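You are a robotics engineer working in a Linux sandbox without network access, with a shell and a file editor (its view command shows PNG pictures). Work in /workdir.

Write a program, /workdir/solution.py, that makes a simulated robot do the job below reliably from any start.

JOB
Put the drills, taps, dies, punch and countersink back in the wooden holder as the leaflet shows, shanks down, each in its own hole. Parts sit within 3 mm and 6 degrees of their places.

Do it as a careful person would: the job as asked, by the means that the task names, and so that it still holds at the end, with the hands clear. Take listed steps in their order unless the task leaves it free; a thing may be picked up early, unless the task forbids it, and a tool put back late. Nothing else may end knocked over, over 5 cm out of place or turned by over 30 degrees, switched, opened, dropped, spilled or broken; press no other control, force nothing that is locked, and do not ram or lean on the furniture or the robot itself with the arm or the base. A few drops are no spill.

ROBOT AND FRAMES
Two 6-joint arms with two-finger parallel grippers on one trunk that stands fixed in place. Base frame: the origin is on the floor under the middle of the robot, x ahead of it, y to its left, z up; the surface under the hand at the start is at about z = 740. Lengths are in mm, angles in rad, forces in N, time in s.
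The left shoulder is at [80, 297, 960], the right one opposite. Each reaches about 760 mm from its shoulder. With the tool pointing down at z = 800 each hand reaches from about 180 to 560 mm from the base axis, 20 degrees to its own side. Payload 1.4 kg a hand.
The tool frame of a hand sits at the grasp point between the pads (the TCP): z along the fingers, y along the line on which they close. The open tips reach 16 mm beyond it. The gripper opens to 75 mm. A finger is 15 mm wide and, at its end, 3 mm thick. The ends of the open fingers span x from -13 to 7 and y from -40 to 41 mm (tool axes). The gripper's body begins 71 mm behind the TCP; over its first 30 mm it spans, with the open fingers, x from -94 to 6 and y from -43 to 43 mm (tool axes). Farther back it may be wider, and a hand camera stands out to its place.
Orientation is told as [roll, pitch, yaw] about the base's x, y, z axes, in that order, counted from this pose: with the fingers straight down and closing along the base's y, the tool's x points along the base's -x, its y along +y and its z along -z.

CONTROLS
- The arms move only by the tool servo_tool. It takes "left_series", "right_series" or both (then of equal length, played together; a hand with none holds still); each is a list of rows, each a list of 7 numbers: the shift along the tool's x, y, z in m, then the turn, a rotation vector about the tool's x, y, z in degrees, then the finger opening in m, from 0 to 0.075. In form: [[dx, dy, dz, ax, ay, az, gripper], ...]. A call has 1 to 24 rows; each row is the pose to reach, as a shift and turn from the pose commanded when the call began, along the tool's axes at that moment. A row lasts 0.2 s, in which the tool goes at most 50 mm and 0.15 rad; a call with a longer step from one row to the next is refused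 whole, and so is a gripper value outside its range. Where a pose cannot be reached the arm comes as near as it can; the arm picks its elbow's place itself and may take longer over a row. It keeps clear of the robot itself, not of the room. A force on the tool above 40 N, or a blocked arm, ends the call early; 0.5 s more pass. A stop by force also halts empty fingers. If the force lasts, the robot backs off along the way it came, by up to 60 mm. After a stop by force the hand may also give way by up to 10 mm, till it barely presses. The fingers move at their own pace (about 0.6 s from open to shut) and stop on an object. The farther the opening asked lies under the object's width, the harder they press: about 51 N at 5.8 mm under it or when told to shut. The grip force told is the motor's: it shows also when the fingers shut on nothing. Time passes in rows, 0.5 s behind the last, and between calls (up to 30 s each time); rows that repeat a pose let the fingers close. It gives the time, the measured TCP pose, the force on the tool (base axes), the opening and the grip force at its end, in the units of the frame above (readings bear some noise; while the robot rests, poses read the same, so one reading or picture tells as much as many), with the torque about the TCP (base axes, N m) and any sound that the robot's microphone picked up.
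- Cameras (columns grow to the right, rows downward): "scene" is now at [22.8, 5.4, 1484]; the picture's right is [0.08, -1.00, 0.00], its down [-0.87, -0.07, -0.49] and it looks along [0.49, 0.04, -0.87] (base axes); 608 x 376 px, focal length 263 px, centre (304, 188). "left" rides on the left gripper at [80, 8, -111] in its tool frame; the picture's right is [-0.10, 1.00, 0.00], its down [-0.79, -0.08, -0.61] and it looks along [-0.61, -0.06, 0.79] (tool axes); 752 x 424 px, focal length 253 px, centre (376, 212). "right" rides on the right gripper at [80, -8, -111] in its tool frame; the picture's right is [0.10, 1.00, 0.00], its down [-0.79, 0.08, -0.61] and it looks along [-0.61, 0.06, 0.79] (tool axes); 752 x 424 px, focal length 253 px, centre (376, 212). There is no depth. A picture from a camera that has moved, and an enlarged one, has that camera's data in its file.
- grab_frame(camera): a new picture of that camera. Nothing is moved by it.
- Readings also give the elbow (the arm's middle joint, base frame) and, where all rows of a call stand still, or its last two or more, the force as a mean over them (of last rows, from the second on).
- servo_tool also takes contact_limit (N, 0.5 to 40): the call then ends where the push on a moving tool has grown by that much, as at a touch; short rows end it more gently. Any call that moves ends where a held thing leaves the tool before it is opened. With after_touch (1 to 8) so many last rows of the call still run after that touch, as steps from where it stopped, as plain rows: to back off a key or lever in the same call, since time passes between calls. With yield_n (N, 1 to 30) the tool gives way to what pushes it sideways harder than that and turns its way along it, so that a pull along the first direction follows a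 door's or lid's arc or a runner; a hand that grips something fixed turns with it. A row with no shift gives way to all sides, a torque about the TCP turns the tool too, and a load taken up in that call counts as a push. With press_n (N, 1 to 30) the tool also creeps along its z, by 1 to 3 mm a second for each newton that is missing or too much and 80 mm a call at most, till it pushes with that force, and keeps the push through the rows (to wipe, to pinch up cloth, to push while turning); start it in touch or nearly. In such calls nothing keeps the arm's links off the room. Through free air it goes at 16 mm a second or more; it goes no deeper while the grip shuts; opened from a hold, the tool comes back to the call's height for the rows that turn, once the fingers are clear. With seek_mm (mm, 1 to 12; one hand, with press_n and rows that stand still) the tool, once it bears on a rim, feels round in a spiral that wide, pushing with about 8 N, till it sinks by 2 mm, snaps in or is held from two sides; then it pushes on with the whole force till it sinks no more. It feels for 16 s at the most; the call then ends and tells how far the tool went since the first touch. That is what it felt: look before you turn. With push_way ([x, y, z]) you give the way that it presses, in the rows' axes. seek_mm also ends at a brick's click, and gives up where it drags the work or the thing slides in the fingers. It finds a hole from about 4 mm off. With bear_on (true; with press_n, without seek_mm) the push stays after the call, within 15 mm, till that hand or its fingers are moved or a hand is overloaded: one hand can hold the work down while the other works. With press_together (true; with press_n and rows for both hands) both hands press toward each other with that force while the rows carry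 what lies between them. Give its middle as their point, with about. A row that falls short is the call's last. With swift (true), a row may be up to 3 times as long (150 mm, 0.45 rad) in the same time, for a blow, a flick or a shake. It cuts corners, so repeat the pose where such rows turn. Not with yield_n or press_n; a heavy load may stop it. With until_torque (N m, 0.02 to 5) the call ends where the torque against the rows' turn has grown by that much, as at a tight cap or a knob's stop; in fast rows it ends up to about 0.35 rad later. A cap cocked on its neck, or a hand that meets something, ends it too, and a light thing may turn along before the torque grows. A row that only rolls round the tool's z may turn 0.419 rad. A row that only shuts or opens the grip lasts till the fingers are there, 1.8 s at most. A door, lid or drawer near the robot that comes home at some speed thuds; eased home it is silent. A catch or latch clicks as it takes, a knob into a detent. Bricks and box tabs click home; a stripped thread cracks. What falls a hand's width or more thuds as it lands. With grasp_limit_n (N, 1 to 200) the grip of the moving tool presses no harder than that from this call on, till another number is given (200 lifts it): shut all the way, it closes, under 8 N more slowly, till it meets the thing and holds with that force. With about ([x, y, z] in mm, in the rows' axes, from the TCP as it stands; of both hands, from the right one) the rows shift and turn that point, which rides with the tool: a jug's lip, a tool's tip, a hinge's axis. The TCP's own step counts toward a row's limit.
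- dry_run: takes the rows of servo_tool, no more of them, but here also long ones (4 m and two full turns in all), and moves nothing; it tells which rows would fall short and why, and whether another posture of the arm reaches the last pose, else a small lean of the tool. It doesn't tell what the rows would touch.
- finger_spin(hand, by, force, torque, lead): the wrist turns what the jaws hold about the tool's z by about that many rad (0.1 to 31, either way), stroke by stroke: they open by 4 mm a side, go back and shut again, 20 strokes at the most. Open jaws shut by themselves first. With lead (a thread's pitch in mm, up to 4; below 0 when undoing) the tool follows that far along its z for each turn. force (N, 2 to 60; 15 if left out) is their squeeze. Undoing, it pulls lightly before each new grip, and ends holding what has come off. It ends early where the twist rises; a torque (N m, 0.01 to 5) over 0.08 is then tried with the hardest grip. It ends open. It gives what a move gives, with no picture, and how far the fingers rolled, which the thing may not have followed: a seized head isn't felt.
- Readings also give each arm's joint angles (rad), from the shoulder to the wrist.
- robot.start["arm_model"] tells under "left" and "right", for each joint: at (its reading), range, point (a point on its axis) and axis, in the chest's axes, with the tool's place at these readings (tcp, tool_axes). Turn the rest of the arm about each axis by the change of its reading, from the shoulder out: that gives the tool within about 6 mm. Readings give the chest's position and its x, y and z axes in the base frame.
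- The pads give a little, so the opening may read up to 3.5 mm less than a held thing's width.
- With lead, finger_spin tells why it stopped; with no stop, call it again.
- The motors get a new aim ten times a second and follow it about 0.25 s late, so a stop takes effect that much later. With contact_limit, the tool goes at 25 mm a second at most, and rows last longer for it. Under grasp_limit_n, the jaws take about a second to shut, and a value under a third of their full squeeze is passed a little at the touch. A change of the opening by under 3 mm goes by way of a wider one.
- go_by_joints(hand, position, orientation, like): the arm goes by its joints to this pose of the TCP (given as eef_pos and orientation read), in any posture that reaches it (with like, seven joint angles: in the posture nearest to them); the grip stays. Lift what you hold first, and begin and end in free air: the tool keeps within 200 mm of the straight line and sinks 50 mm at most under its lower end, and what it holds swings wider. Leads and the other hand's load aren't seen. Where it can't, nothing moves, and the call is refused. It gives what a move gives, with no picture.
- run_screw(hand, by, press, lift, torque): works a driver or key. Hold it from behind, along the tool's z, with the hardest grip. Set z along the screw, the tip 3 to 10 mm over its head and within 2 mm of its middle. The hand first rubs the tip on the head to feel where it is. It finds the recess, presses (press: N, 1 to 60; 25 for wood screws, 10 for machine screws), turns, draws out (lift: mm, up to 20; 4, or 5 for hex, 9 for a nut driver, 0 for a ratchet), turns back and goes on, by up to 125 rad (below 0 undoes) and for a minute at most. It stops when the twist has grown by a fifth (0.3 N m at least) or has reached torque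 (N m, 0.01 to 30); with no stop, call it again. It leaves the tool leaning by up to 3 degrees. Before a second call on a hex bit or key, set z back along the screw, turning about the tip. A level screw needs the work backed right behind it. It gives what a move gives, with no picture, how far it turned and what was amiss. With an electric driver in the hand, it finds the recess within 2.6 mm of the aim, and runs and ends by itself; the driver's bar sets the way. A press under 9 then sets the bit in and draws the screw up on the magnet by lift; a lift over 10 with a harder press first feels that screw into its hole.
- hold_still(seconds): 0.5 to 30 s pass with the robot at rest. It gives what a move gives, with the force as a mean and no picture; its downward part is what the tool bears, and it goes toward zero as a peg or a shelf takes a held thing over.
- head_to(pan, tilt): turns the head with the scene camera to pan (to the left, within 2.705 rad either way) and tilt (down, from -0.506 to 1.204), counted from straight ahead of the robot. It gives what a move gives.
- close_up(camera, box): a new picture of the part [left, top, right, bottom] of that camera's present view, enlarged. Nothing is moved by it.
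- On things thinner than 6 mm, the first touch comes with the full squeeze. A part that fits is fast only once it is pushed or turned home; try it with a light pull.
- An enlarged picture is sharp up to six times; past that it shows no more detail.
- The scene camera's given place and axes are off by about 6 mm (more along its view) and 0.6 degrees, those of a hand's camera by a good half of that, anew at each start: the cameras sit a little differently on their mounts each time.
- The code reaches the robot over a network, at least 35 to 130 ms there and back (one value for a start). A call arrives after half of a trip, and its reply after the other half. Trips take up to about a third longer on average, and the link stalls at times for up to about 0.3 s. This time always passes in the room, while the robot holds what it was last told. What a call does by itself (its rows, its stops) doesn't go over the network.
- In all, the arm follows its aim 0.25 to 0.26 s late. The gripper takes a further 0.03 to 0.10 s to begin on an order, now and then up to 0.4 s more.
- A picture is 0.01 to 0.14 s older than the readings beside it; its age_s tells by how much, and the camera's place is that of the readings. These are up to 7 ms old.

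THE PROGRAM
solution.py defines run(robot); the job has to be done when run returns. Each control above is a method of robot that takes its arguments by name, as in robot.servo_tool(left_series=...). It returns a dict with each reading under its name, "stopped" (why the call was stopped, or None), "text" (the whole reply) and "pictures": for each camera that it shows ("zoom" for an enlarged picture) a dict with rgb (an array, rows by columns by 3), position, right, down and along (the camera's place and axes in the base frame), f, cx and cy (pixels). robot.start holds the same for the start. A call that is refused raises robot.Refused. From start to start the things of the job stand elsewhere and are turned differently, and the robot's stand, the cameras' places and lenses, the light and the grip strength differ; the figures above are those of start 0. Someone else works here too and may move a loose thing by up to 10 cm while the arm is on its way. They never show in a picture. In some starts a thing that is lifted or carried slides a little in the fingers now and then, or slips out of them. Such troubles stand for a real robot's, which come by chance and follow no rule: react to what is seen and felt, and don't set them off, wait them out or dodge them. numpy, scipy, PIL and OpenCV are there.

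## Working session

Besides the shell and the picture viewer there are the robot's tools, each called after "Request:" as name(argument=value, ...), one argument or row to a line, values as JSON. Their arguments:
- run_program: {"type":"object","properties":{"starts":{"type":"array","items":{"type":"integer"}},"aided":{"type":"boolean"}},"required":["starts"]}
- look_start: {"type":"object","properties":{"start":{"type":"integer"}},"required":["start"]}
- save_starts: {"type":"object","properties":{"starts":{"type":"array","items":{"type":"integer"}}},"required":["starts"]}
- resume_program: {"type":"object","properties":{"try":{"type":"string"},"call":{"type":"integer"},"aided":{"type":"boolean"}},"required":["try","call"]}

Start 0 reads:
clock: 0.0
left_eef_pos: [295.2, 260.6, 1004.7]
left_orientation: [-0.009, 0.0, 0.0]
left_force: [0.8, -0.3, -0.2]
left_wrist_torque: [0.01, -0.02, -0.02]
left_finger_gap: 75.0
left_grip_force: 0.2
left_joint angles: [0.134, 0.038, 0.0, 1.688, 1.414, 1.562, 0.134]
left_elbow: [90.0, 296.1, 1223.8]
right_eef_pos: [274.0, -10.3, 967.0]
right_orientation: [0.003, -0.012, 0.005]
right_force: [-0.3, -0.6, -0.2]
right_wrist_torque: [-0.03, -0.02, 0.01]
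right_finger_gap: 75.0
right_grip_force: 0.0
right_joint angles: [0.846, 0.445, 0.0, 1.328, 1.358, 1.576, 0.841]
right_elbow: [148.9, -200.0, 1198.0]
chest position: [-0.0, 0.0, 960.0]
chest axes: [[1.0, -0.0004, 0.0], [0.0004, 1.0, 0.0], [0.0, 0.0, 1.0]]
head pan, tilt: [0.079, 1.054]
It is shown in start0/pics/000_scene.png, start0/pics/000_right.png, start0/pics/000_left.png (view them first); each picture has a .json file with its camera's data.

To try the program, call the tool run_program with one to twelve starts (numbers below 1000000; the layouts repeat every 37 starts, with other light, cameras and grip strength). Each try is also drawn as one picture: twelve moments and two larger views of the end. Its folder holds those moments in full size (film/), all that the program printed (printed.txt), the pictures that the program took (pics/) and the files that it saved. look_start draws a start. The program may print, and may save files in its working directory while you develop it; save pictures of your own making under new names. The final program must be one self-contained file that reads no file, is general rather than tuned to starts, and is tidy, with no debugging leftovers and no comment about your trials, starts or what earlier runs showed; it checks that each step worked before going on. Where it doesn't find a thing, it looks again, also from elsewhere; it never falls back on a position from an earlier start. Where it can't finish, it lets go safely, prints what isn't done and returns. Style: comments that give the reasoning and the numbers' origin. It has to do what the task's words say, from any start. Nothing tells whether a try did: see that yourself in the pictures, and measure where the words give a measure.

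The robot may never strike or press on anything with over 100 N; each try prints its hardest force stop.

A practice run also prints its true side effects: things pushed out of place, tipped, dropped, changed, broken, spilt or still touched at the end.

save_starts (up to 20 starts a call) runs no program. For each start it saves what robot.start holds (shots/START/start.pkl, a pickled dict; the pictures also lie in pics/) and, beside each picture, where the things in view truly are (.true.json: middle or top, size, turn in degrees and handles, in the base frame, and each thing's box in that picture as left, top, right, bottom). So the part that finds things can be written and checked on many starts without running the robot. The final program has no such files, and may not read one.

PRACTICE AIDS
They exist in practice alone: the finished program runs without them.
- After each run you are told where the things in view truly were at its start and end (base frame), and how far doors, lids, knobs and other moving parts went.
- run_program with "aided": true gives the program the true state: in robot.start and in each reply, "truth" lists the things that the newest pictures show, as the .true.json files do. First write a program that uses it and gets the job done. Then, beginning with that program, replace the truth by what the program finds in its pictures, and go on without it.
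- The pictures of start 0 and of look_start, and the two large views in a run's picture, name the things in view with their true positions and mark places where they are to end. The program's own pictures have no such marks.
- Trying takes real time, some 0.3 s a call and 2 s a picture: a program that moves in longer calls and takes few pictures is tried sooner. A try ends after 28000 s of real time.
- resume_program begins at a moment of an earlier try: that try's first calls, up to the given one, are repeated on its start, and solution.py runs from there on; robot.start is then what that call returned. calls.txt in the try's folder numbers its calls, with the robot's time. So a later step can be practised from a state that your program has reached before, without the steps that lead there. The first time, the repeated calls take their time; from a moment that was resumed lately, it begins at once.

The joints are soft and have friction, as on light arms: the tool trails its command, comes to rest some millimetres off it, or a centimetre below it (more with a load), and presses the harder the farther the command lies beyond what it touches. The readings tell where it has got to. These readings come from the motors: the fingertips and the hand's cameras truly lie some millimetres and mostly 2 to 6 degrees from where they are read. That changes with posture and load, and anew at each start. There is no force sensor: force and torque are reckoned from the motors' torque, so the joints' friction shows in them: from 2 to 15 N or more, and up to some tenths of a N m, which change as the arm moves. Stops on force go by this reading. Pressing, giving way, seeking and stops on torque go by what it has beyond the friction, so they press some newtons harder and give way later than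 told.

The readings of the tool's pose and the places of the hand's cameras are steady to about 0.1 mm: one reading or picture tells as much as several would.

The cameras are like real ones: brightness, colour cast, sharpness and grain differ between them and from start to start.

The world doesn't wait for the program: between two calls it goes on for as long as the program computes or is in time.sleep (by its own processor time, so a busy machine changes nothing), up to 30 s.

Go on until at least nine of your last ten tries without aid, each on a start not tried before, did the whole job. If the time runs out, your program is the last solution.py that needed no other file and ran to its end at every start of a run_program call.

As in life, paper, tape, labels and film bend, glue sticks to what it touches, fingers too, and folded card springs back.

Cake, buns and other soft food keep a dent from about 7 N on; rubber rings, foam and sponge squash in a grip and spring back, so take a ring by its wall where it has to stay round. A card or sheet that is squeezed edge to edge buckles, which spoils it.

```bash
cd /workdir; ls -laR . | head -50; cat start0/pics/*.json; nproc; free -g; python3 -V; pip list 2>/dev/null
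```

```text
.:
total 16
drwxr-xr-x  4 agent agent 4096 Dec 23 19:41 .
drwxr-xr-x 22 root  root  4096 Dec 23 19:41 ..
drwxr-xr-x  2 agent agent 4096 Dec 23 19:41 pics
drwxr-xr-x  3 agent agent 4096 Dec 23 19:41 start0

./pics:
total 8
drwxr-xr-x 2 agent agent 4096 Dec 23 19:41 .
drwxr-xr-x 4 agent agent 4096 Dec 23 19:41 ..

./start0:
total 12
drwxr-xr-x 3 agent agent 4096 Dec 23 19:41 .
drwxr-xr-x 4 agent agent 4096 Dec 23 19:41 ..
drwxr-xr-x 2 agent agent 4096 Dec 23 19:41 pics

./start0/pics:
total 1220
drwxr-xr-x 2 agent agent   4096 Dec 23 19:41 .
drwxr-xr-x 3 agent agent   4096 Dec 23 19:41 ..
-rw-r--r-- 1 agent agent    198 Jan  1  1970 000_left.json
-rw-r--r-- 1 agent agent 380061 Jan  1  1970 000_left.png
-rw-r--r-- 1 agent agent    196 Jan  1  1970 000_right.json
-rw-r--r-- 1 agent agent 491606 Jan  1  1970 000_right.png
-rw-r--r-- 1 agent agent    191 Jan  1  1970 000_scene.json
-rw-r--r-- 1 agent agent 349069 Jan  1  1970 000_scene.png
{"position": [215.1, 269.1, 1115.7], "right": [0.0967, 0.9952, -0.0078], "down": [0.7869, -0.0718, 0.6129], "along": [0.6095, -0.0654, -0.7901], "f": 253.3, "cx": 376.0, "cy": 212.0, "age_s": 0.098}{"position": [192.5, -18.8, 1076.3], "right": [-0.1033, 0.9947, 0.0026], "down": [0.7792, 0.0792, 0.6217], "along": [0.6182, 0.0663, -0.7832], "f": 253.3, "cx": 376.0, "cy": 212.0, "age_s": 0.087}{"position": [22.8, 5.4, 1484.0], "right": [0.0773, -0.997, 0.0], "down": [-0.8671, -0.0672, -0.4936], "along": [0.4922, 0.0382, -0.8697], "f": 263.3, "cx": 304.0, "cy": 188.0, "age_s": 0.09}2
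               total        used        free      shared  buff/cache   available
Mem:               3           0           3           0           0           3
Swap:              0           0           0
Python 3.13.15
```

View /workdir/start0/pics/000_scene.png

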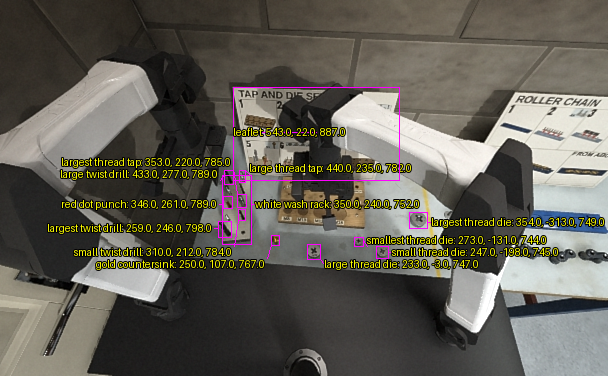

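View /workdir/start0/pics/000_right.png

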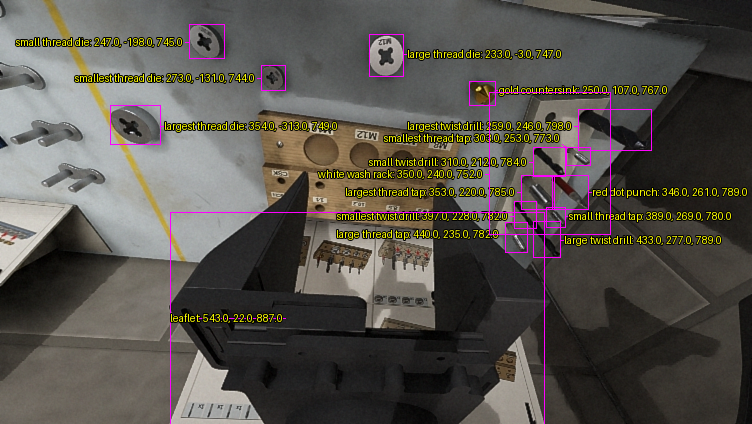

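View /workdir/start0/pics/000_left.png

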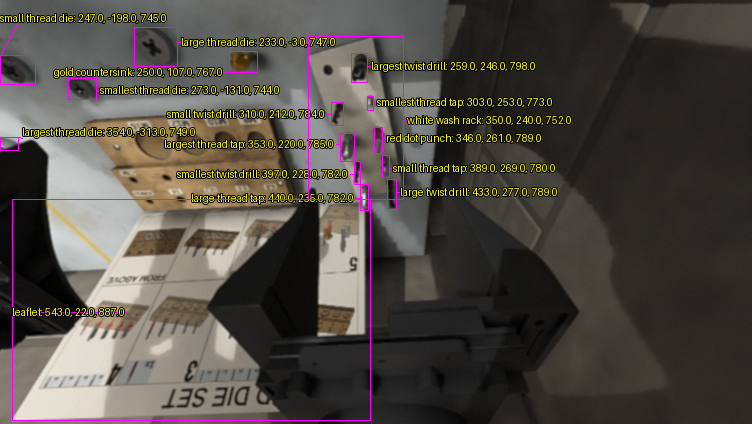

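Request:
save_starts(
  starts=[0,1,2,3,4,5,6,7,8,9,10,11,12,13,14,15,16,17,18,19],
)

```text
shots/0: start.pkl, pics/000_scene.true.json, pics/000_right.true.json, pics/000_left.true.json
shots/1: start.pkl, pics/000_scene.true.json, pics/000_right.true.json, pics/000_left.true.json
shots/2: start.pkl, pics/000_scene.true.json, pics/000_right.true.json, pics/000_left.true.json
shots/3: start.pkl, pics/000_scene.true.json, pics/000_right.true.json, pics/000_left.true.json
shots/4: start.pkl, pics/000_scene.true.json, pics/000_right.true.json, pics/000_left.true.json
shots/5: start.pkl, pics/000_scene.true.json, pics/000_right.true.json, pics/000_left.true.json
shots/6: start.pkl, pics/000_scene.true.json, pics/000_right.true.json, pics/000_left.true.json
shots/7: start.pkl, pics/000_scene.true.json, pics/000_right.true.json, pics/000_left.true.json
shots/8: start.pkl, pics/000_scene.true.json, pics/000_right.true.json, pics/000_left.true.json
shots/9: start.pkl, pics/000_scene.true.json, pics/000_right.true.json, pics/000_left.true.json
shots/10: start.pkl, pics/000_scene.true.json, pics/000_right.true.json, pics/000_left.true.json
shots/11: start.pkl, pics/000_scene.true.json, pics/000_right.true.json, pics/000_left.true.json
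shots/12: start.pkl, pics/000_scene.true.json, pics/000_right.true.json, pics/000_left.true.json
shots/13: start.pkl, pics/000_scene.true.json, pics/000_right.true.json, pics/000_left.true.json
shots/14: start.pkl, pics/000_scene.true.json, pics/000_right.true.json, pics/000_left.true.json
shots/15: start.pkl, pics/000_scene.true.json, pics/000_right.true.json, pics/000_left.true.json
shots/16: start.pkl, pics/000_scene.true.json, pics/000_right.true.json, pics/000_left.true.json
shots/17: start.pkl, pics/000_scene.true.json, pics/000_right.true.json, pics/000_left.true.json
shots/18: start.pkl, pics/000_scene.true.json, pics/000_right.true.json, pics/000_left.true.json
shots/19: start.pkl, pics/000_scene.true.json, pics/000_right.true.json, pics/000_left.true.json
```

Request:
look_start(
  start=1,
)

```text
clock: 0.0
left_eef_pos: [343.1, 193.7, 966.3]
left_orientation: [-0.003, 0.0, -0.005]
left_force: [-0.2, -0.4, 0.3]
left_wrist_torque: [-0.05, 0.0, 0.02]
left_finger_gap: 74.9
left_grip_force: 0.0
left_joint angles: [0.312, 0.274, 0.0, 1.567, 1.299, 1.567, 0.307]
left_elbow: [147.1, 272.2, 1214.1]
right_eef_pos: [272.2, -33.0, 966.0]
right_orientation: [0.0, -0.007, 0.002]
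right_force: [0.7, -0.8, 0.1]
right_wrist_torque: [-0.01, -0.04, 0.01]
right_finger_gap: 74.9
right_grip_force: 0.1
right_joint angles: [0.808, 0.375, 0.0, 1.431, 1.33, 1.576, 0.806]
right_elbow: [141.2, -215.0, 1206.1]
chest position: [0.0, -0.0, 960.0]
chest axes: [[1.0, -0.0004, 0.0], [0.0004, 1.0, 0.0], [0.0, 0.0, 1.0]]
pictures: runs/002_start1/pics/000_scene.png, runs/002_start1/pics/000_right.png, runs/002_start1/pics/000_left.png
```

```bash
cd /workdir; ls -R shots/0 runs; cat shots/0/pics/000_scene.true.json; echo; python3 -c "
import pickle
s=pickle.load(open('shots/0/start.pkl','rb'))
for k,v in s.items():
    if k=='pictures':
        for c,p in v.items(): print(c,{a:(b.shape if a=='rgb' else b) for a,b in p.items()})
    else: print(repr(k),repr(v))
"; python3 -c "import numpy,scipy,cv2,PIL;print(numpy.__version__,scipy.__version__,cv2.__version__,PIL.__version__)"; python3 -c "import matplotlib" ; python3 -c "import torch"; python3 -c "import sklearn"; which gcc g++ cc
```

```text
runs:
002_start1

runs/002_start1:
pics

runs/002_start1/pics:
000_left.json
000_left.png
000_right.json
000_right.png
000_scene.json
000_scene.png

shots/0:
pics
start.pkl

shots/0/pics:
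000_left.json
000_left.png
000_left.true.json
000_right.json
000_right.png
000_right.true.json
000_scene.json
000_scene.png
000_scene.true.json
{"time_s": 0.0, "things": [{"name": "smallest twist drill", "centre": [397.0, 228.0, 782.0], "size": [7.0, 7.0, 74.0], "yaw": -80.0, "tilt": 0, "foot_top_z": [745.0, 819.0]}, {"name": "smallest thread tap", "centre": [303.0, 253.0, 773.0], "size": [8.0, 8.0, 56.0], "yaw": -40.0, "tilt": 0, "foot_top_z": [745.0, 801.0]}, {"name": "small twist drill", "centre": [310.0, 212.0, 784.0], "size": [8.0, 8.0, 79.0], "yaw": 0.0, "tilt": 0, "foot_top_z": [745.0, 824.0], "box": [238, 209, 245, 220]}, {"name": "small thread tap", "centre": [389.0, 269.0, 780.0], "size": [10.0, 10.0, 70.0], "yaw": 40.0, "tilt": 0, "foot_top_z": [745.0, 815.0]}, {"name": "large twist drill", "centre": [433.0, 277.0, 789.0], "size": [10.0, 10.0, 89.0], "yaw": 80.0, "tilt": 0, "foot_top_z": [745.0, 834.0], "box": [224, 170, 233, 184]}, {"name": "large thread tap", "centre": [440.0, 235.0, 782.0], "size": [12.0, 12.0, 75.0], "yaw": 120.0, "tilt": 0, "foot_top_z": [745.0, 820.0], "box": [239, 170, 245, 182]}, {"name": "largest twist drill", "centre": [259.0, 246.0, 798.0], "size": [14.0, 14.0, 107.0], "yaw": 160.0, "tilt": 0, "foot_top_z": [745.0, 852.0], "box": [218, 221, 231, 237]}, {"name": "largest thread tap", "centre": [353.0, 220.0, 785.0], "size": [16.0, 16.0, 80.0], "yaw": -160.0, "tilt": 0, "foot_top_z": [745.0, 825.0], "box": [237, 194, 246, 207]}, {"name": "red dot punch", "centre": [346.0, 261.0, 789.0], "size": [10.0, 10.0, 89.0], "yaw": -120.0, "tilt": 0, "foot_top_z": [745.0, 834.0], "box": [223, 196, 232, 208]}, {"name": "gold countersink", "centre": [250.0, 107.0, 767.0], "size": [20.0, 20.0, 54.0], "yaw": 87.0, "tilt": 0, "foot_top_z": [740.0, 794.0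], "box": [271, 235, 279, 245]}, {"name": "smallest thread die", "centre": [273.0, -131.0, 744.0], "size": [25.0, 25.0, 9.0], "yaw": -139.0, "tilt": 0, "foot_top_z": [740.0, 749.0], "box": [354, 237, 363, 246]}, {"name": "small thread die", "centre": [247.0, -198.0, 745.0], "size": [30.0, 30.0, 11.0], "yaw": -114.0, "tilt": 0, "foot_top_z": [740.0, 751.0], "box": [376, 246, 388, 258]}, {"name": "large thread die", "centre": [233.0, -3.0, 747.0], "size": [38.0, 38.0, 14.0], "yaw": -75.0, "tilt": 0, "foot_top_z": [740.0, 754.0], "box": [307, 244, 320, 259]}, {"name": "largest thread die", "centre": [354.0, -313.0, 749.0], "size": [45.0, 45.0, 18.0], "yaw": -5.0, "tilt": 0, "foot_top_z": [740.0, 758.0], "box": [409, 212, 427, 228]}, {"name": "white wash rack", "centre": [350.0, 240.0, 752.0], "size": [80.0, 216.0, 25.0], "yaw": -80.0, "tilt": 0, "foot_top_z": [740.0, 765.0], "box": [222, 175, 251, 244]}, {"name": "leaflet", "centre": [543.0, 22.0, 887.0], "size": [420.0, 121.0, 295.0], "yaw": -89.0, "tilt": 0, "foot_top_z": [740.0, 1035.0], "box": [233, 87, 399, 180]}]}
'stopped' None
'text' 'clock: 0.0\nleft_eef_pos: [295.2, 260.6, 1004.7]\nleft_orientation: [-0.009, 0.0, 0.0]\nleft_force: [0.8, -0.3, -0.2]\nleft_wrist_torque: [0.01, -0.02, -0.02]\nleft_finger_gap: 75.0\nleft_grip_force: 0.2\nleft_joint angles: [0.134, 0.038, 0.0, 1.688, 1.414, 1.562, 0.134]\nleft_elbow: [90.0, 296.1, 1223.8]\nright_eef_pos: [274.0, -10.3, 967.0]\nright_orientation: [0.003, -0.012, 0.005]\nright_force: [-0.3, -0.6, -0.2]\nright_wrist_torque: [-0.03, -0.02, 0.01]\nright_finger_gap: 75.0\nright_grip_force: 0.0\nright_joint angles: [0.846, 0.445, 0.0, 1.328, 1.358, 1.576, 0.841]\nright_elbow: [148.9, -200.0, 1198.0]\nchest position: [-0.0, 0.0, 960.0]\nchest axes: [[1.0, -0.0004, 0.0], [0.0004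, 1.0, 0.0], [0.0, 0.0, 1.0]]\nhead pan, tilt: [0.079, 1.054]'
'clock' 0.0
'left_eef_pos' [295.2, 260.6, 1004.7]
'left_orientation' [-0.009, 0.0, 0.0]
'left_force' [0.8, -0.3, -0.2]
'left_wrist_torque' [0.01, -0.02, -0.02]
'left_finger_gap' 75.0
'left_grip_force' 0.2
'left_joint angles' [0.134, 0.038, 0.0, 1.688, 1.414, 1.562, 0.134]
'left_elbow' [90.0, 296.1, 1223.8]
'right_eef_pos' [274.0, -10.3, 967.0]
'right_orientation' [0.003, -0.012, 0.005]
'right_force' [-0.3, -0.6, -0.2]
'right_wrist_torque' [-0.03, -0.02, 0.01]
'right_finger_gap' 75.0
'right_grip_force' 0.0
'right_joint angles' [0.846, 0.445, 0.0, 1.328, 1.358, 1.576, 0.841]
'right_elbow' [148.9, -200.0, 1198.0]
'chest position' [-0.0, 0.0, 960.0]
'chest axes' [[1.0, -0.0004, 0.0], [0.0004, 1.0, 0.0], [0.0, 0.0, 1.0]]
'head pan, tilt' [0.079, 1.054]
scene {'position': array([  22.8,    5.4, 1484. ]), 'right': array([ 0.0773, -0.997 ,  0.    ]), 'down': array([-0.8671, -0.0672, -0.4936]), 'along': array([ 0.4922,  0.0382, -0.8697]), 'f': 263.3, 'cx': 304.0, 'cy': 188.0, 'age_s': 0.09, 'rgb': (376, 608, 3)}
right {'position': array([ 192.5,  -18.8, 1076.3]), 'right': array([-0.1033,  0.9947,  0.0026]), 'down': array([0.7792, 0.0792, 0.6217]), 'along': array([ 0.6182,  0.0663, -0.7832]), 'f': 253.3, 'cx': 376.0, 'cy': 212.0, 'age_s': 0.087, 'rgb': (424, 752, 3)}
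left {'position': array([ 215.1,  269.1, 1115.7]), 'right': array([ 0.0967,  0.9952, -0.0078]), 'down': array([ 0.7869, -0.0718,  0.6129]), 'along': array([ 0.6095, -0.0654, -0.7901]), 'f': 253.3, 'cx': 376.0, 'cy': 212.0, 'age_s': 0.098, 'rgb': (424, 752, 3)}
'arm_model' {'left': {'at': [0.13509, 0.03875, 0.0, 1.68791, 1.41389, 1.56294, 0.13491], 'range': [[-2.58309, 3.01942], [-1.53589, 2.05949], [0.0, 0.0], [0.03491, 3.05433], [-1.53589, 1.53589], [0.03491, 3.10669], [-2.05949, 2.05949]], 'point': [[60.0, 300.0, -40.9], [79.8, 297.3, 0.0], [79.8, 297.3, 0.0], [89.9, 295.9, 263.8], [339.0, 262.0, 285.0], [378.2, 256.7, 211.1], [339.1, 261.8, 175.7]], 'axis': [[0.0, 0.0, -1.0], [0.1347, 0.9909, 0.0], [0.0, 0.0, 0.0], [0.1347, 0.9909, 0.0], [0.1347, 0.9909, 0.0], [0.9909, -0.1347, 0.0011], [0.0, 0.0079, 1.0]], 'slides': [False, False, False, False, False, False, False], 'tcp': [295.1, 260.7, 44.8], 'tool_axes': [[-1.0, 0.0003, 0.0], [0.0003, 1.0, -0.0079], [0.0, -0.0079, -1.0]]}, 'right': {'at': [0.84596, 0.44488, 0.0, 1.32785, 1.35839, 1.5769, 0.84107], 'range': [[-2.58309, 3.01942], [-1.53589, 2.05949], [0.0, 0.0], [0.03491, 3.05433], [-1.53589, 1.53589], [0.03491, 3.10669], [-2.05949, 2.05949]], 'point': [[60.0, -300.0, -40.9], [73.2, -285.0, 0.0], [73.2, -285.0, 0.0], [148.6, -199.9, 238.3], [315.7, -11.3, 247.9], [342.4, 18.9, 174.3], [316.6, -10.6, 138.6]], 'axis': [[0.0, 0.0, 1.0], [-0.7486, 0.663, 0.0], [0.0, 0.0, 0.0], [-0.7486, 0.663, 0.0], [-0.7486, 0.663, 0.0], [-0.663, -0.7486, -0.0105], [0.0115, 0.0038, -0.9999]], 'slides': [False, False, False, False, False, False, False], 'tcp': [274.1, -10.3, 7.1], 'tool_axes': [[-0.9999, -0.0049, -0.0115], [-0.0049, 1.0, 0.0038], [0.0115, 0.0038, -0.9999]]}}
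2.3.5 1.16.1 4.12.0 12.3.0Traceback (most recent call last):
  File "<string>", line 1, in <module>
    import matplotlib
ModuleNotFoundError: No module named 'matplotlib'
Traceback (most recent call last):
  File "<string>", line 1, in <module>
    import torch
ModuleNotFoundError: No module named 'torch'
Traceback (most recent call last):
  File "<string>", line 1, in <module>
    import sklearn
ModuleNotFoundError: No module named 'sklearn'
which: no gcc in (/usr/local/sbin:/usr/local/bin:/usr/sbin:/usr/bin:/sbin:/bin)
which: no g++ in (/usr/local/sbin:/usr/local/bin:/usr/sbin:/usr/bin:/sbin:/bin)
which: no cc in (/usr/local/sbin:/usr/local/bin:/usr/sbin:/usr/bin:/sbin:/bin)
```

View /workdir/runs/002_start1/pics/000_scene.png

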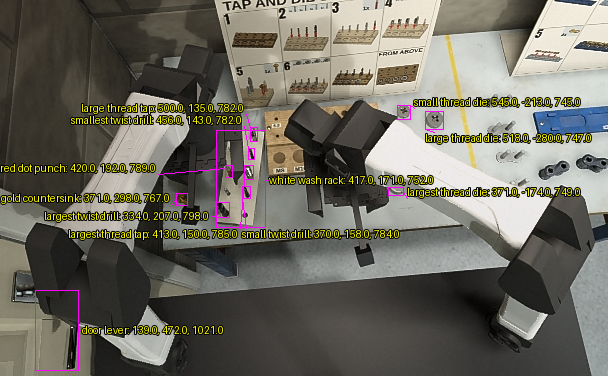

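View /workdir/runs/002_start1/pics/000_right.png

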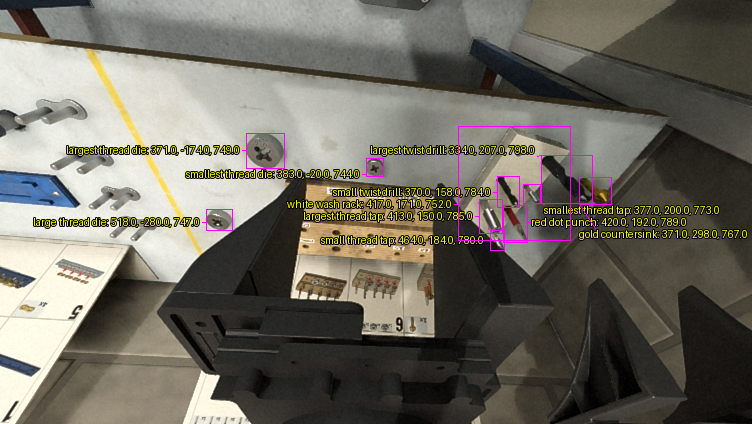

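Request:
save_starts(
  starts=[20,21,22,23,24,25,26,27,28,29,30,31,32,33,34,35,36],
)

```text
shots/20: start.pkl, pics/000_scene.true.json, pics/000_right.true.json, pics/000_left.true.json
shots/21: start.pkl, pics/000_scene.true.json, pics/000_right.true.json, pics/000_left.true.json
shots/22: start.pkl, pics/000_scene.true.json, pics/000_right.true.json, pics/000_left.true.json
shots/23: start.pkl, pics/000_scene.true.json, pics/000_right.true.json, pics/000_left.true.json
shots/24: start.pkl, pics/000_scene.true.json, pics/000_right.true.json, pics/000_left.true.json
shots/25: start.pkl, pics/000_scene.true.json, pics/000_right.true.json, pics/000_left.true.json
shots/26: start.pkl, pics/000_scene.true.json, pics/000_right.true.json, pics/000_left.true.json
shots/27: start.pkl, pics/000_scene.true.json, pics/000_right.true.json, pics/000_left.true.json
shots/28: start.pkl, pics/000_scene.true.json, pics/000_right.true.json, pics/000_left.true.json
shots/29: start.pkl, pics/000_scene.true.json, pics/000_right.true.json, pics/000_left.true.json
shots/30: start.pkl, pics/000_scene.true.json, pics/000_right.true.json, pics/000_left.true.json
shots/31: start.pkl, pics/000_scene.true.json, pics/000_right.true.json, pics/000_left.true.json
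shots/32: start.pkl, pics/000_scene.true.json, pics/000_right.true.json, pics/000_left.true.json
shots/33: start.pkl, pics/000_scene.true.json, pics/000_right.true.json, pics/000_left.true.json
shots/34: start.pkl, pics/000_scene.true.json, pics/000_right.true.json, pics/000_left.true.json
shots/35: start.pkl, pics/000_scene.true.json, pics/000_right.true.json, pics/000_left.true.json
shots/36: start.pkl, pics/000_scene.true.json, pics/000_right.true.json, pics/000_left.true.json
```

```bash
cd /workdir; mkdir -p dev; cat > dev/layouts.py <<'E'
import json,pickle,glob,numpy as np
from PIL import Image
for s in range(20):
    T={}
    for c in ['scene','left','right']:
        for t in json.load(open(f'shots/{s}/pics/000_{c}.true.json'))['things']:
            T[t['name']]=t
    st=pickle.load(open(f'shots/{s}/start.pkl','rb'))
    print('==',s,st['left_eef_pos'],st['right_eef_pos'],st['head pan, tilt'], st['chest position'], [round(p['f']) for p in st['pictures'].values()])
    for k,t in T.items(): 
        if s<6: print('   ',k,t['centre'],t['size'],t['yaw'],t['tilt'],t['foot_top_z'])
ims=[Image.open(f'shots/{s}/pics/000_scene.png') for s in range(12)]
W=Image.new('RGB',(608*3,376*4))
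for i,im in enumerate(ims): W.paste(im,(608*(i%3),376*(i//3)))
W.save('dev/m.png')
E
python3 dev/layouts.py
```

```text
== 0 [295.2, 260.6, 1004.7] [274.0, -10.3, 967.0] [0.079, 1.054] [-0.0, 0.0, 960.0] [263, 253, 253]
    smallest twist drill [397.0, 228.0, 782.0] [7.0, 7.0, 74.0] -80.0 0 [745.0, 819.0]
    smallest thread tap [303.0, 253.0, 773.0] [8.0, 8.0, 56.0] -40.0 0 [745.0, 801.0]
    small twist drill [310.0, 212.0, 784.0] [8.0, 8.0, 79.0] 0.0 0 [745.0, 824.0]
    small thread tap [389.0, 269.0, 780.0] [10.0, 10.0, 70.0] 40.0 0 [745.0, 815.0]
    large twist drill [433.0, 277.0, 789.0] [10.0, 10.0, 89.0] 80.0 0 [745.0, 834.0]
    large thread tap [440.0, 235.0, 782.0] [12.0, 12.0, 75.0] 120.0 0 [745.0, 820.0]
    largest twist drill [259.0, 246.0, 798.0] [14.0, 14.0, 107.0] 160.0 0 [745.0, 852.0]
    largest thread tap [353.0, 220.0, 785.0] [16.0, 16.0, 80.0] -160.0 0 [745.0, 825.0]
    red dot punch [346.0, 261.0, 789.0] [10.0, 10.0, 89.0] -120.0 0 [745.0, 834.0]
    gold countersink [250.0, 107.0, 767.0] [20.0, 20.0, 54.0] 87.0 0 [740.0, 794.0]
    smallest thread die [273.0, -131.0, 744.0] [25.0, 25.0, 9.0] -139.0 0 [740.0, 749.0]
    small thread die [247.0, -198.0, 745.0] [30.0, 30.0, 11.0] -114.0 0 [740.0, 751.0]
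    large thread die [233.0, -3.0, 747.0] [38.0, 38.0, 14.0] -75.0 0 [740.0, 754.0]
    largest thread die [354.0, -313.0, 749.0] [45.0, 45.0, 18.0] -5.0 0 [740.0, 758.0]
    white wash rack [350.0, 240.0, 752.0] [80.0, 216.0, 25.0] -80.0 0 [740.0, 765.0]
    leaflet [543.0, 22.0, 887.0] [420.0, 121.0, 295.0] -89.0 0 [740.0, 1035.0]Traceback (most recent call last):
  File "/workdir/dev/layouts.py", line 9, in <module>
    print('==',s,st['left_eef_pos'],st['right_eef_pos'],st['head pan, tilt'], st['chest position'], [round(p['f']) for p in st['pictures'].values()])
                                                        ~~^^^^^^^^^^^^^^^^^^
KeyError: 'head pan, tilt'
```

```bash
cd /workdir; cat > dev/layouts.py <<'E'
import json,pickle,glob,numpy as np
from PIL import Image
names=set()
for s in range(37):
    T={}
    for c in ['scene','left','right']:
        for t in json.load(open(f'shots/{s}/pics/000_{c}.true.json'))['things']:
            T[t['name']]=t
    st=pickle.load(open(f'shots/{s}/start.pkl','rb'))
    names|=set(T)
    def g(n): 
        return '%4d,%4d'%tuple(T[n]['centre'][:2]) if n in T else '   -,   -'
    r=T.get('white wash rack'); l=T.get('leaflet')
    print('%2d'%s,'L',np.round(st['left_eef_pos']).astype(int),'R',np.round(st['right_eef_pos']).astype(int),'rack',g('white wash rack'),r and (r['yaw'],r['foot_top_z'][0]),'leaf',g('leaflet'),l and l['yaw'],'csk',g('gold countersink'),'dies','|'.join(g(k+' thread die') for k in ['smallest','small','large','largest']))
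print(names)
for j in range(3):
  ims=[Image.open(f'shots/{s}/pics/000_scene.png') for s in range(12*j,12*j+12)]
  W=Image.new('RGB',(608*3,376*4))
  for i,im in enumerate(ims): W.paste(im,(608*(i%3),376*(i//3)))
  W.save(f'dev/m{j}.png')
E
python3 dev/layouts.py
```

```text
 0 L [ 295  261 1005] R [274 -10 967] rack  350, 240 (-80.0, 740.0) leaf  543,  22 -89.0 csk  250, 107 dies  273,-131| 247,-198| 233,  -3| 354,-313
 1 L [343 194 966] R [272 -33 966] rack  417, 171 (-100.0, 740.0) leaf    -,   - None csk  371, 298 dies  383, -20| 545,-213| 518,-280| 371,-174
 2 L [ 267  376 1012] R [272  14 966] rack  247, 497 (-11.0, 740.0) leaf  586, 432 -46.0 csk  469, 405 dies  759, 187| 525, 111| 459, 152| 613, 167
 3 L [221 321 991] R [274   6 967] rack    -,   - None leaf    -,   - None csk  313, 116 dies  554,-145| 462,  -8| 385, 146| 372, -14
 4 L [276 421 966] R [271  40 967] rack    -,   - None leaf  545,  60 -89.0 csk  205, 201 dies  277, -27| 422,-141| 246,  48| 356,-125
 5 L [329 368 966] R [272  -5 966] rack  389, 343 (-104.0, 740.0) leaf    -,   - None csk  527, 204 dies  274, -20| 443,-106| 494,-250| 294,  83
 6 L [320 229 965] R [264 -65 966] rack  434, 215 (-83.0, 740.0) leaf  624,  30 -90.0 csk  287, 102 dies  297, -53| 614,-237| 401,-247| 317,-121
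 7 L [291 344 966] R [273  25 966] rack  437, 196 (-89.0, 740.0) leaf  624, -35 -90.0 csk  373, 309 dies  395,-246| 485,-181| 284, 186| 292,-280
 8 L [354 333 966] R [271 -19 967] rack  513, 287 (-68.0, 740.0) leaf    -,   - None csk  349, 192 dies  372,   2| 437,-127| 445,  12| 524,-166
 9 L [305 304 965] R [270 -29 967] rack  426, 266 (-120.0, 740.0) leaf    -,   - None csk  270, 115 dies  350,  96| 287,-126| 492,-165| 328,  18
10 L [351 182 965] R [270 -50 966] rack  462, 229 (-119.0, 740.0) leaf    -,   - None csk  628, -48 dies  425,  35| 395,-187| 527,-194| 399,-328
11 L [290 331 965] R [274  13 967] rack  423, 213 (-78.0, 740.0) leaf  622,  60 -91.0 csk  426, 303 dies  304,-267| 302, -47| 315,  22| 381,-167
12 L [298 151 966] R [266 -63 966] rack  509, 232 (-108.0, 740.0) leaf    -,   - None csk  459,  35 dies  650,-182| 508,-248| 614,-325| 467, -83
13 L [309 247 965] R [270 -26 992] rack  358, 165 (-95.0, 740.0) leaf  560,  -7 -93.0 csk  266, 258 dies  423,-205| 259, -58| 214,-191| 272,-319
14 L [ 267  293 1007] R [273 -26 966] rack  414, 219 (-83.0, 740.0) leaf    -,   - None csk  396, 345 dies  487,-291| 406,-157| 323,-188| 457,-233
15 L [312 331 966] R [272 -34 966] rack  401, 330 (-88.0, 740.0) leaf    -,   - None csk  574,  83 dies  555,-249| 376,-249| 466,-113| 388,  37
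16 L [ 280  280 1027] R [ 307 -302 1027] rack    -,   - None leaf    -,   - None csk  474, 110 dies  451, -71| 227,   0| 375, -98| 362,-203
17 L [264 400 966] R [270  47 966] rack  359, 301 (-86.0, 740.0) leaf  570, 101 -93.0 csk  330, 216 dies  416,-114| 266, -62| 294,  39| 345,-219
18 L [306 247 965] R [266 -65 966] rack  419, 208 (-56.0, 740.0) leaf    -,   - None csk  628, 275 dies  319,  -4| 335,-316| 418,-182| 332,-181
19 L [322 366 967] R [272   2 967] rack  424, 304 (-89.0, 740.0) leaf    -,   - None csk  315, 143 dies  343,  53| 477,-246| 445,-160| 348,-301
20 L [ 312  241 1016] R [270 -43 966] rack  441, 235 (-63.0, 740.0) leaf    -,   - None csk  318, 103 dies  375,-292| 341,  43| 419,-204| 508,-125
21 L [ 290  169 1020] R [270 -50 966] rack  528, 222 (-94.0, 740.0) leaf    -,   - None csk  419, 117 dies  566,-243| 477,  21| 645,-282| 478, -79
22 L [365 297 966] R [ 302 -394  988] rack    -,   - None leaf    -,   - None csk  415, 149 dies  406,  22| 429,-170| 510,-131| 409, -59
23 L [ 322  229 1004] R [273 -24 966] rack  515, 235 (-108.0, 740.0) leaf    -,   - None csk  371, 257 dies  388,-135| 383, -43| 505,-165| 618,-203
24 L [311 243 966] R [322 -87 967] rack  522, 284 (-86.0, 740.0) leaf    -,   - None csk  352, 137 dies  361,-293| 431,-183| 608,-317| 498,-125
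25 L [315 241 994] R [270 -34 967] rack  507, 209 (-102.0, 740.0) leaf    -,   - None csk  580, 324 dies  552,-186| 567,-259| 402, -43| 671,-345
26 L [312 289 987] R [ 300 -394  963] rack    -,   - None leaf    -,   - None csk  346, 139 dies  557,-241| 415,  19| 517,-182| 425,-294
27 L [332 274 966] R [273 -26 966] rack  425, 233 (-85.0, 740.0) leaf    -,   - None csk  636, 158 dies  392,-148| 383, -50| 359,-231| 498,-213
28 L [ 318  235 1026] R [271 -24 967] rack  409, 245 (-78.0, 740.0) leaf    -,   - None csk  446, 144 dies  322,-324| 440,-247| 356,-201| 337,-106
29 L [ 292  310 1005] R [274  -7 966] rack  466, 198 (-62.0, 740.0) leaf  672, -33 -86.0 csk  453, 317 dies  449,-171| 395, -69| 388,  12| 361,-227
30 L [ 319  233 1012] R [268 -46 966] rack  431, 230 (-77.0, 740.0) leaf    -,   - None csk  272, 310 dies  364,-212| 300,  99| 507,-203| 323, -97
31 L [307 248 966] R [324 -87 966] rack  459, 199 (-89.0, 740.0) leaf  681,  -4 -90.0 csk  413, 277 dies  514,-221| 391,-354| 417,-269| 385,  37
32 L [315 116 967] R [261 -86 997] rack  507, 209 (-99.0, 740.0) leaf    -,   - None csk  470,-180 dies  690,-240| 422, -93| 624,-322| 442,  11
33 L [357 318 966] R [272 -35 966] rack  480, 264 (-85.0, 740.0) leaf    -,   - None csk  397, 148 dies  545,-283| 435,-104| 436, -28| 393,-222
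34 L [318 235 989] R [272 -34 966] rack  454, 222 (-100.0, 740.0) leaf    -,   - None csk  393, 321 dies  416,  50| 439, 112| 477,-305| 438, -53
35 L [ 283  274 1026] R [271 -36 966] rack  418, 185 (-102.0, 740.0) leaf  684, -45 -90.0 csk  567, 133 dies  382,  18| 311, -43| 329,  56| 404,-176
36 L [287 362 966] R [273   6 966] rack  462, 305 (-100.0, 740.0) leaf    -,   - None csk  430, 201 dies  333,-119| 492,-181| 342,  31| 394,-238
{'largest thread die', 'large thread tap', 'small thread die', 'roller link', 'largest twist drill', 'leaflet', 'small twist drill', 'white wash rack', 'smallest twist drill', 'large thread die', 'pin link', 'red dot punch', 'gold countersink', 'smallest thread die', 'large twist drill', 'door lever', 'largest thread tap', 'small thread tap', 'smallest thread tap'}
```

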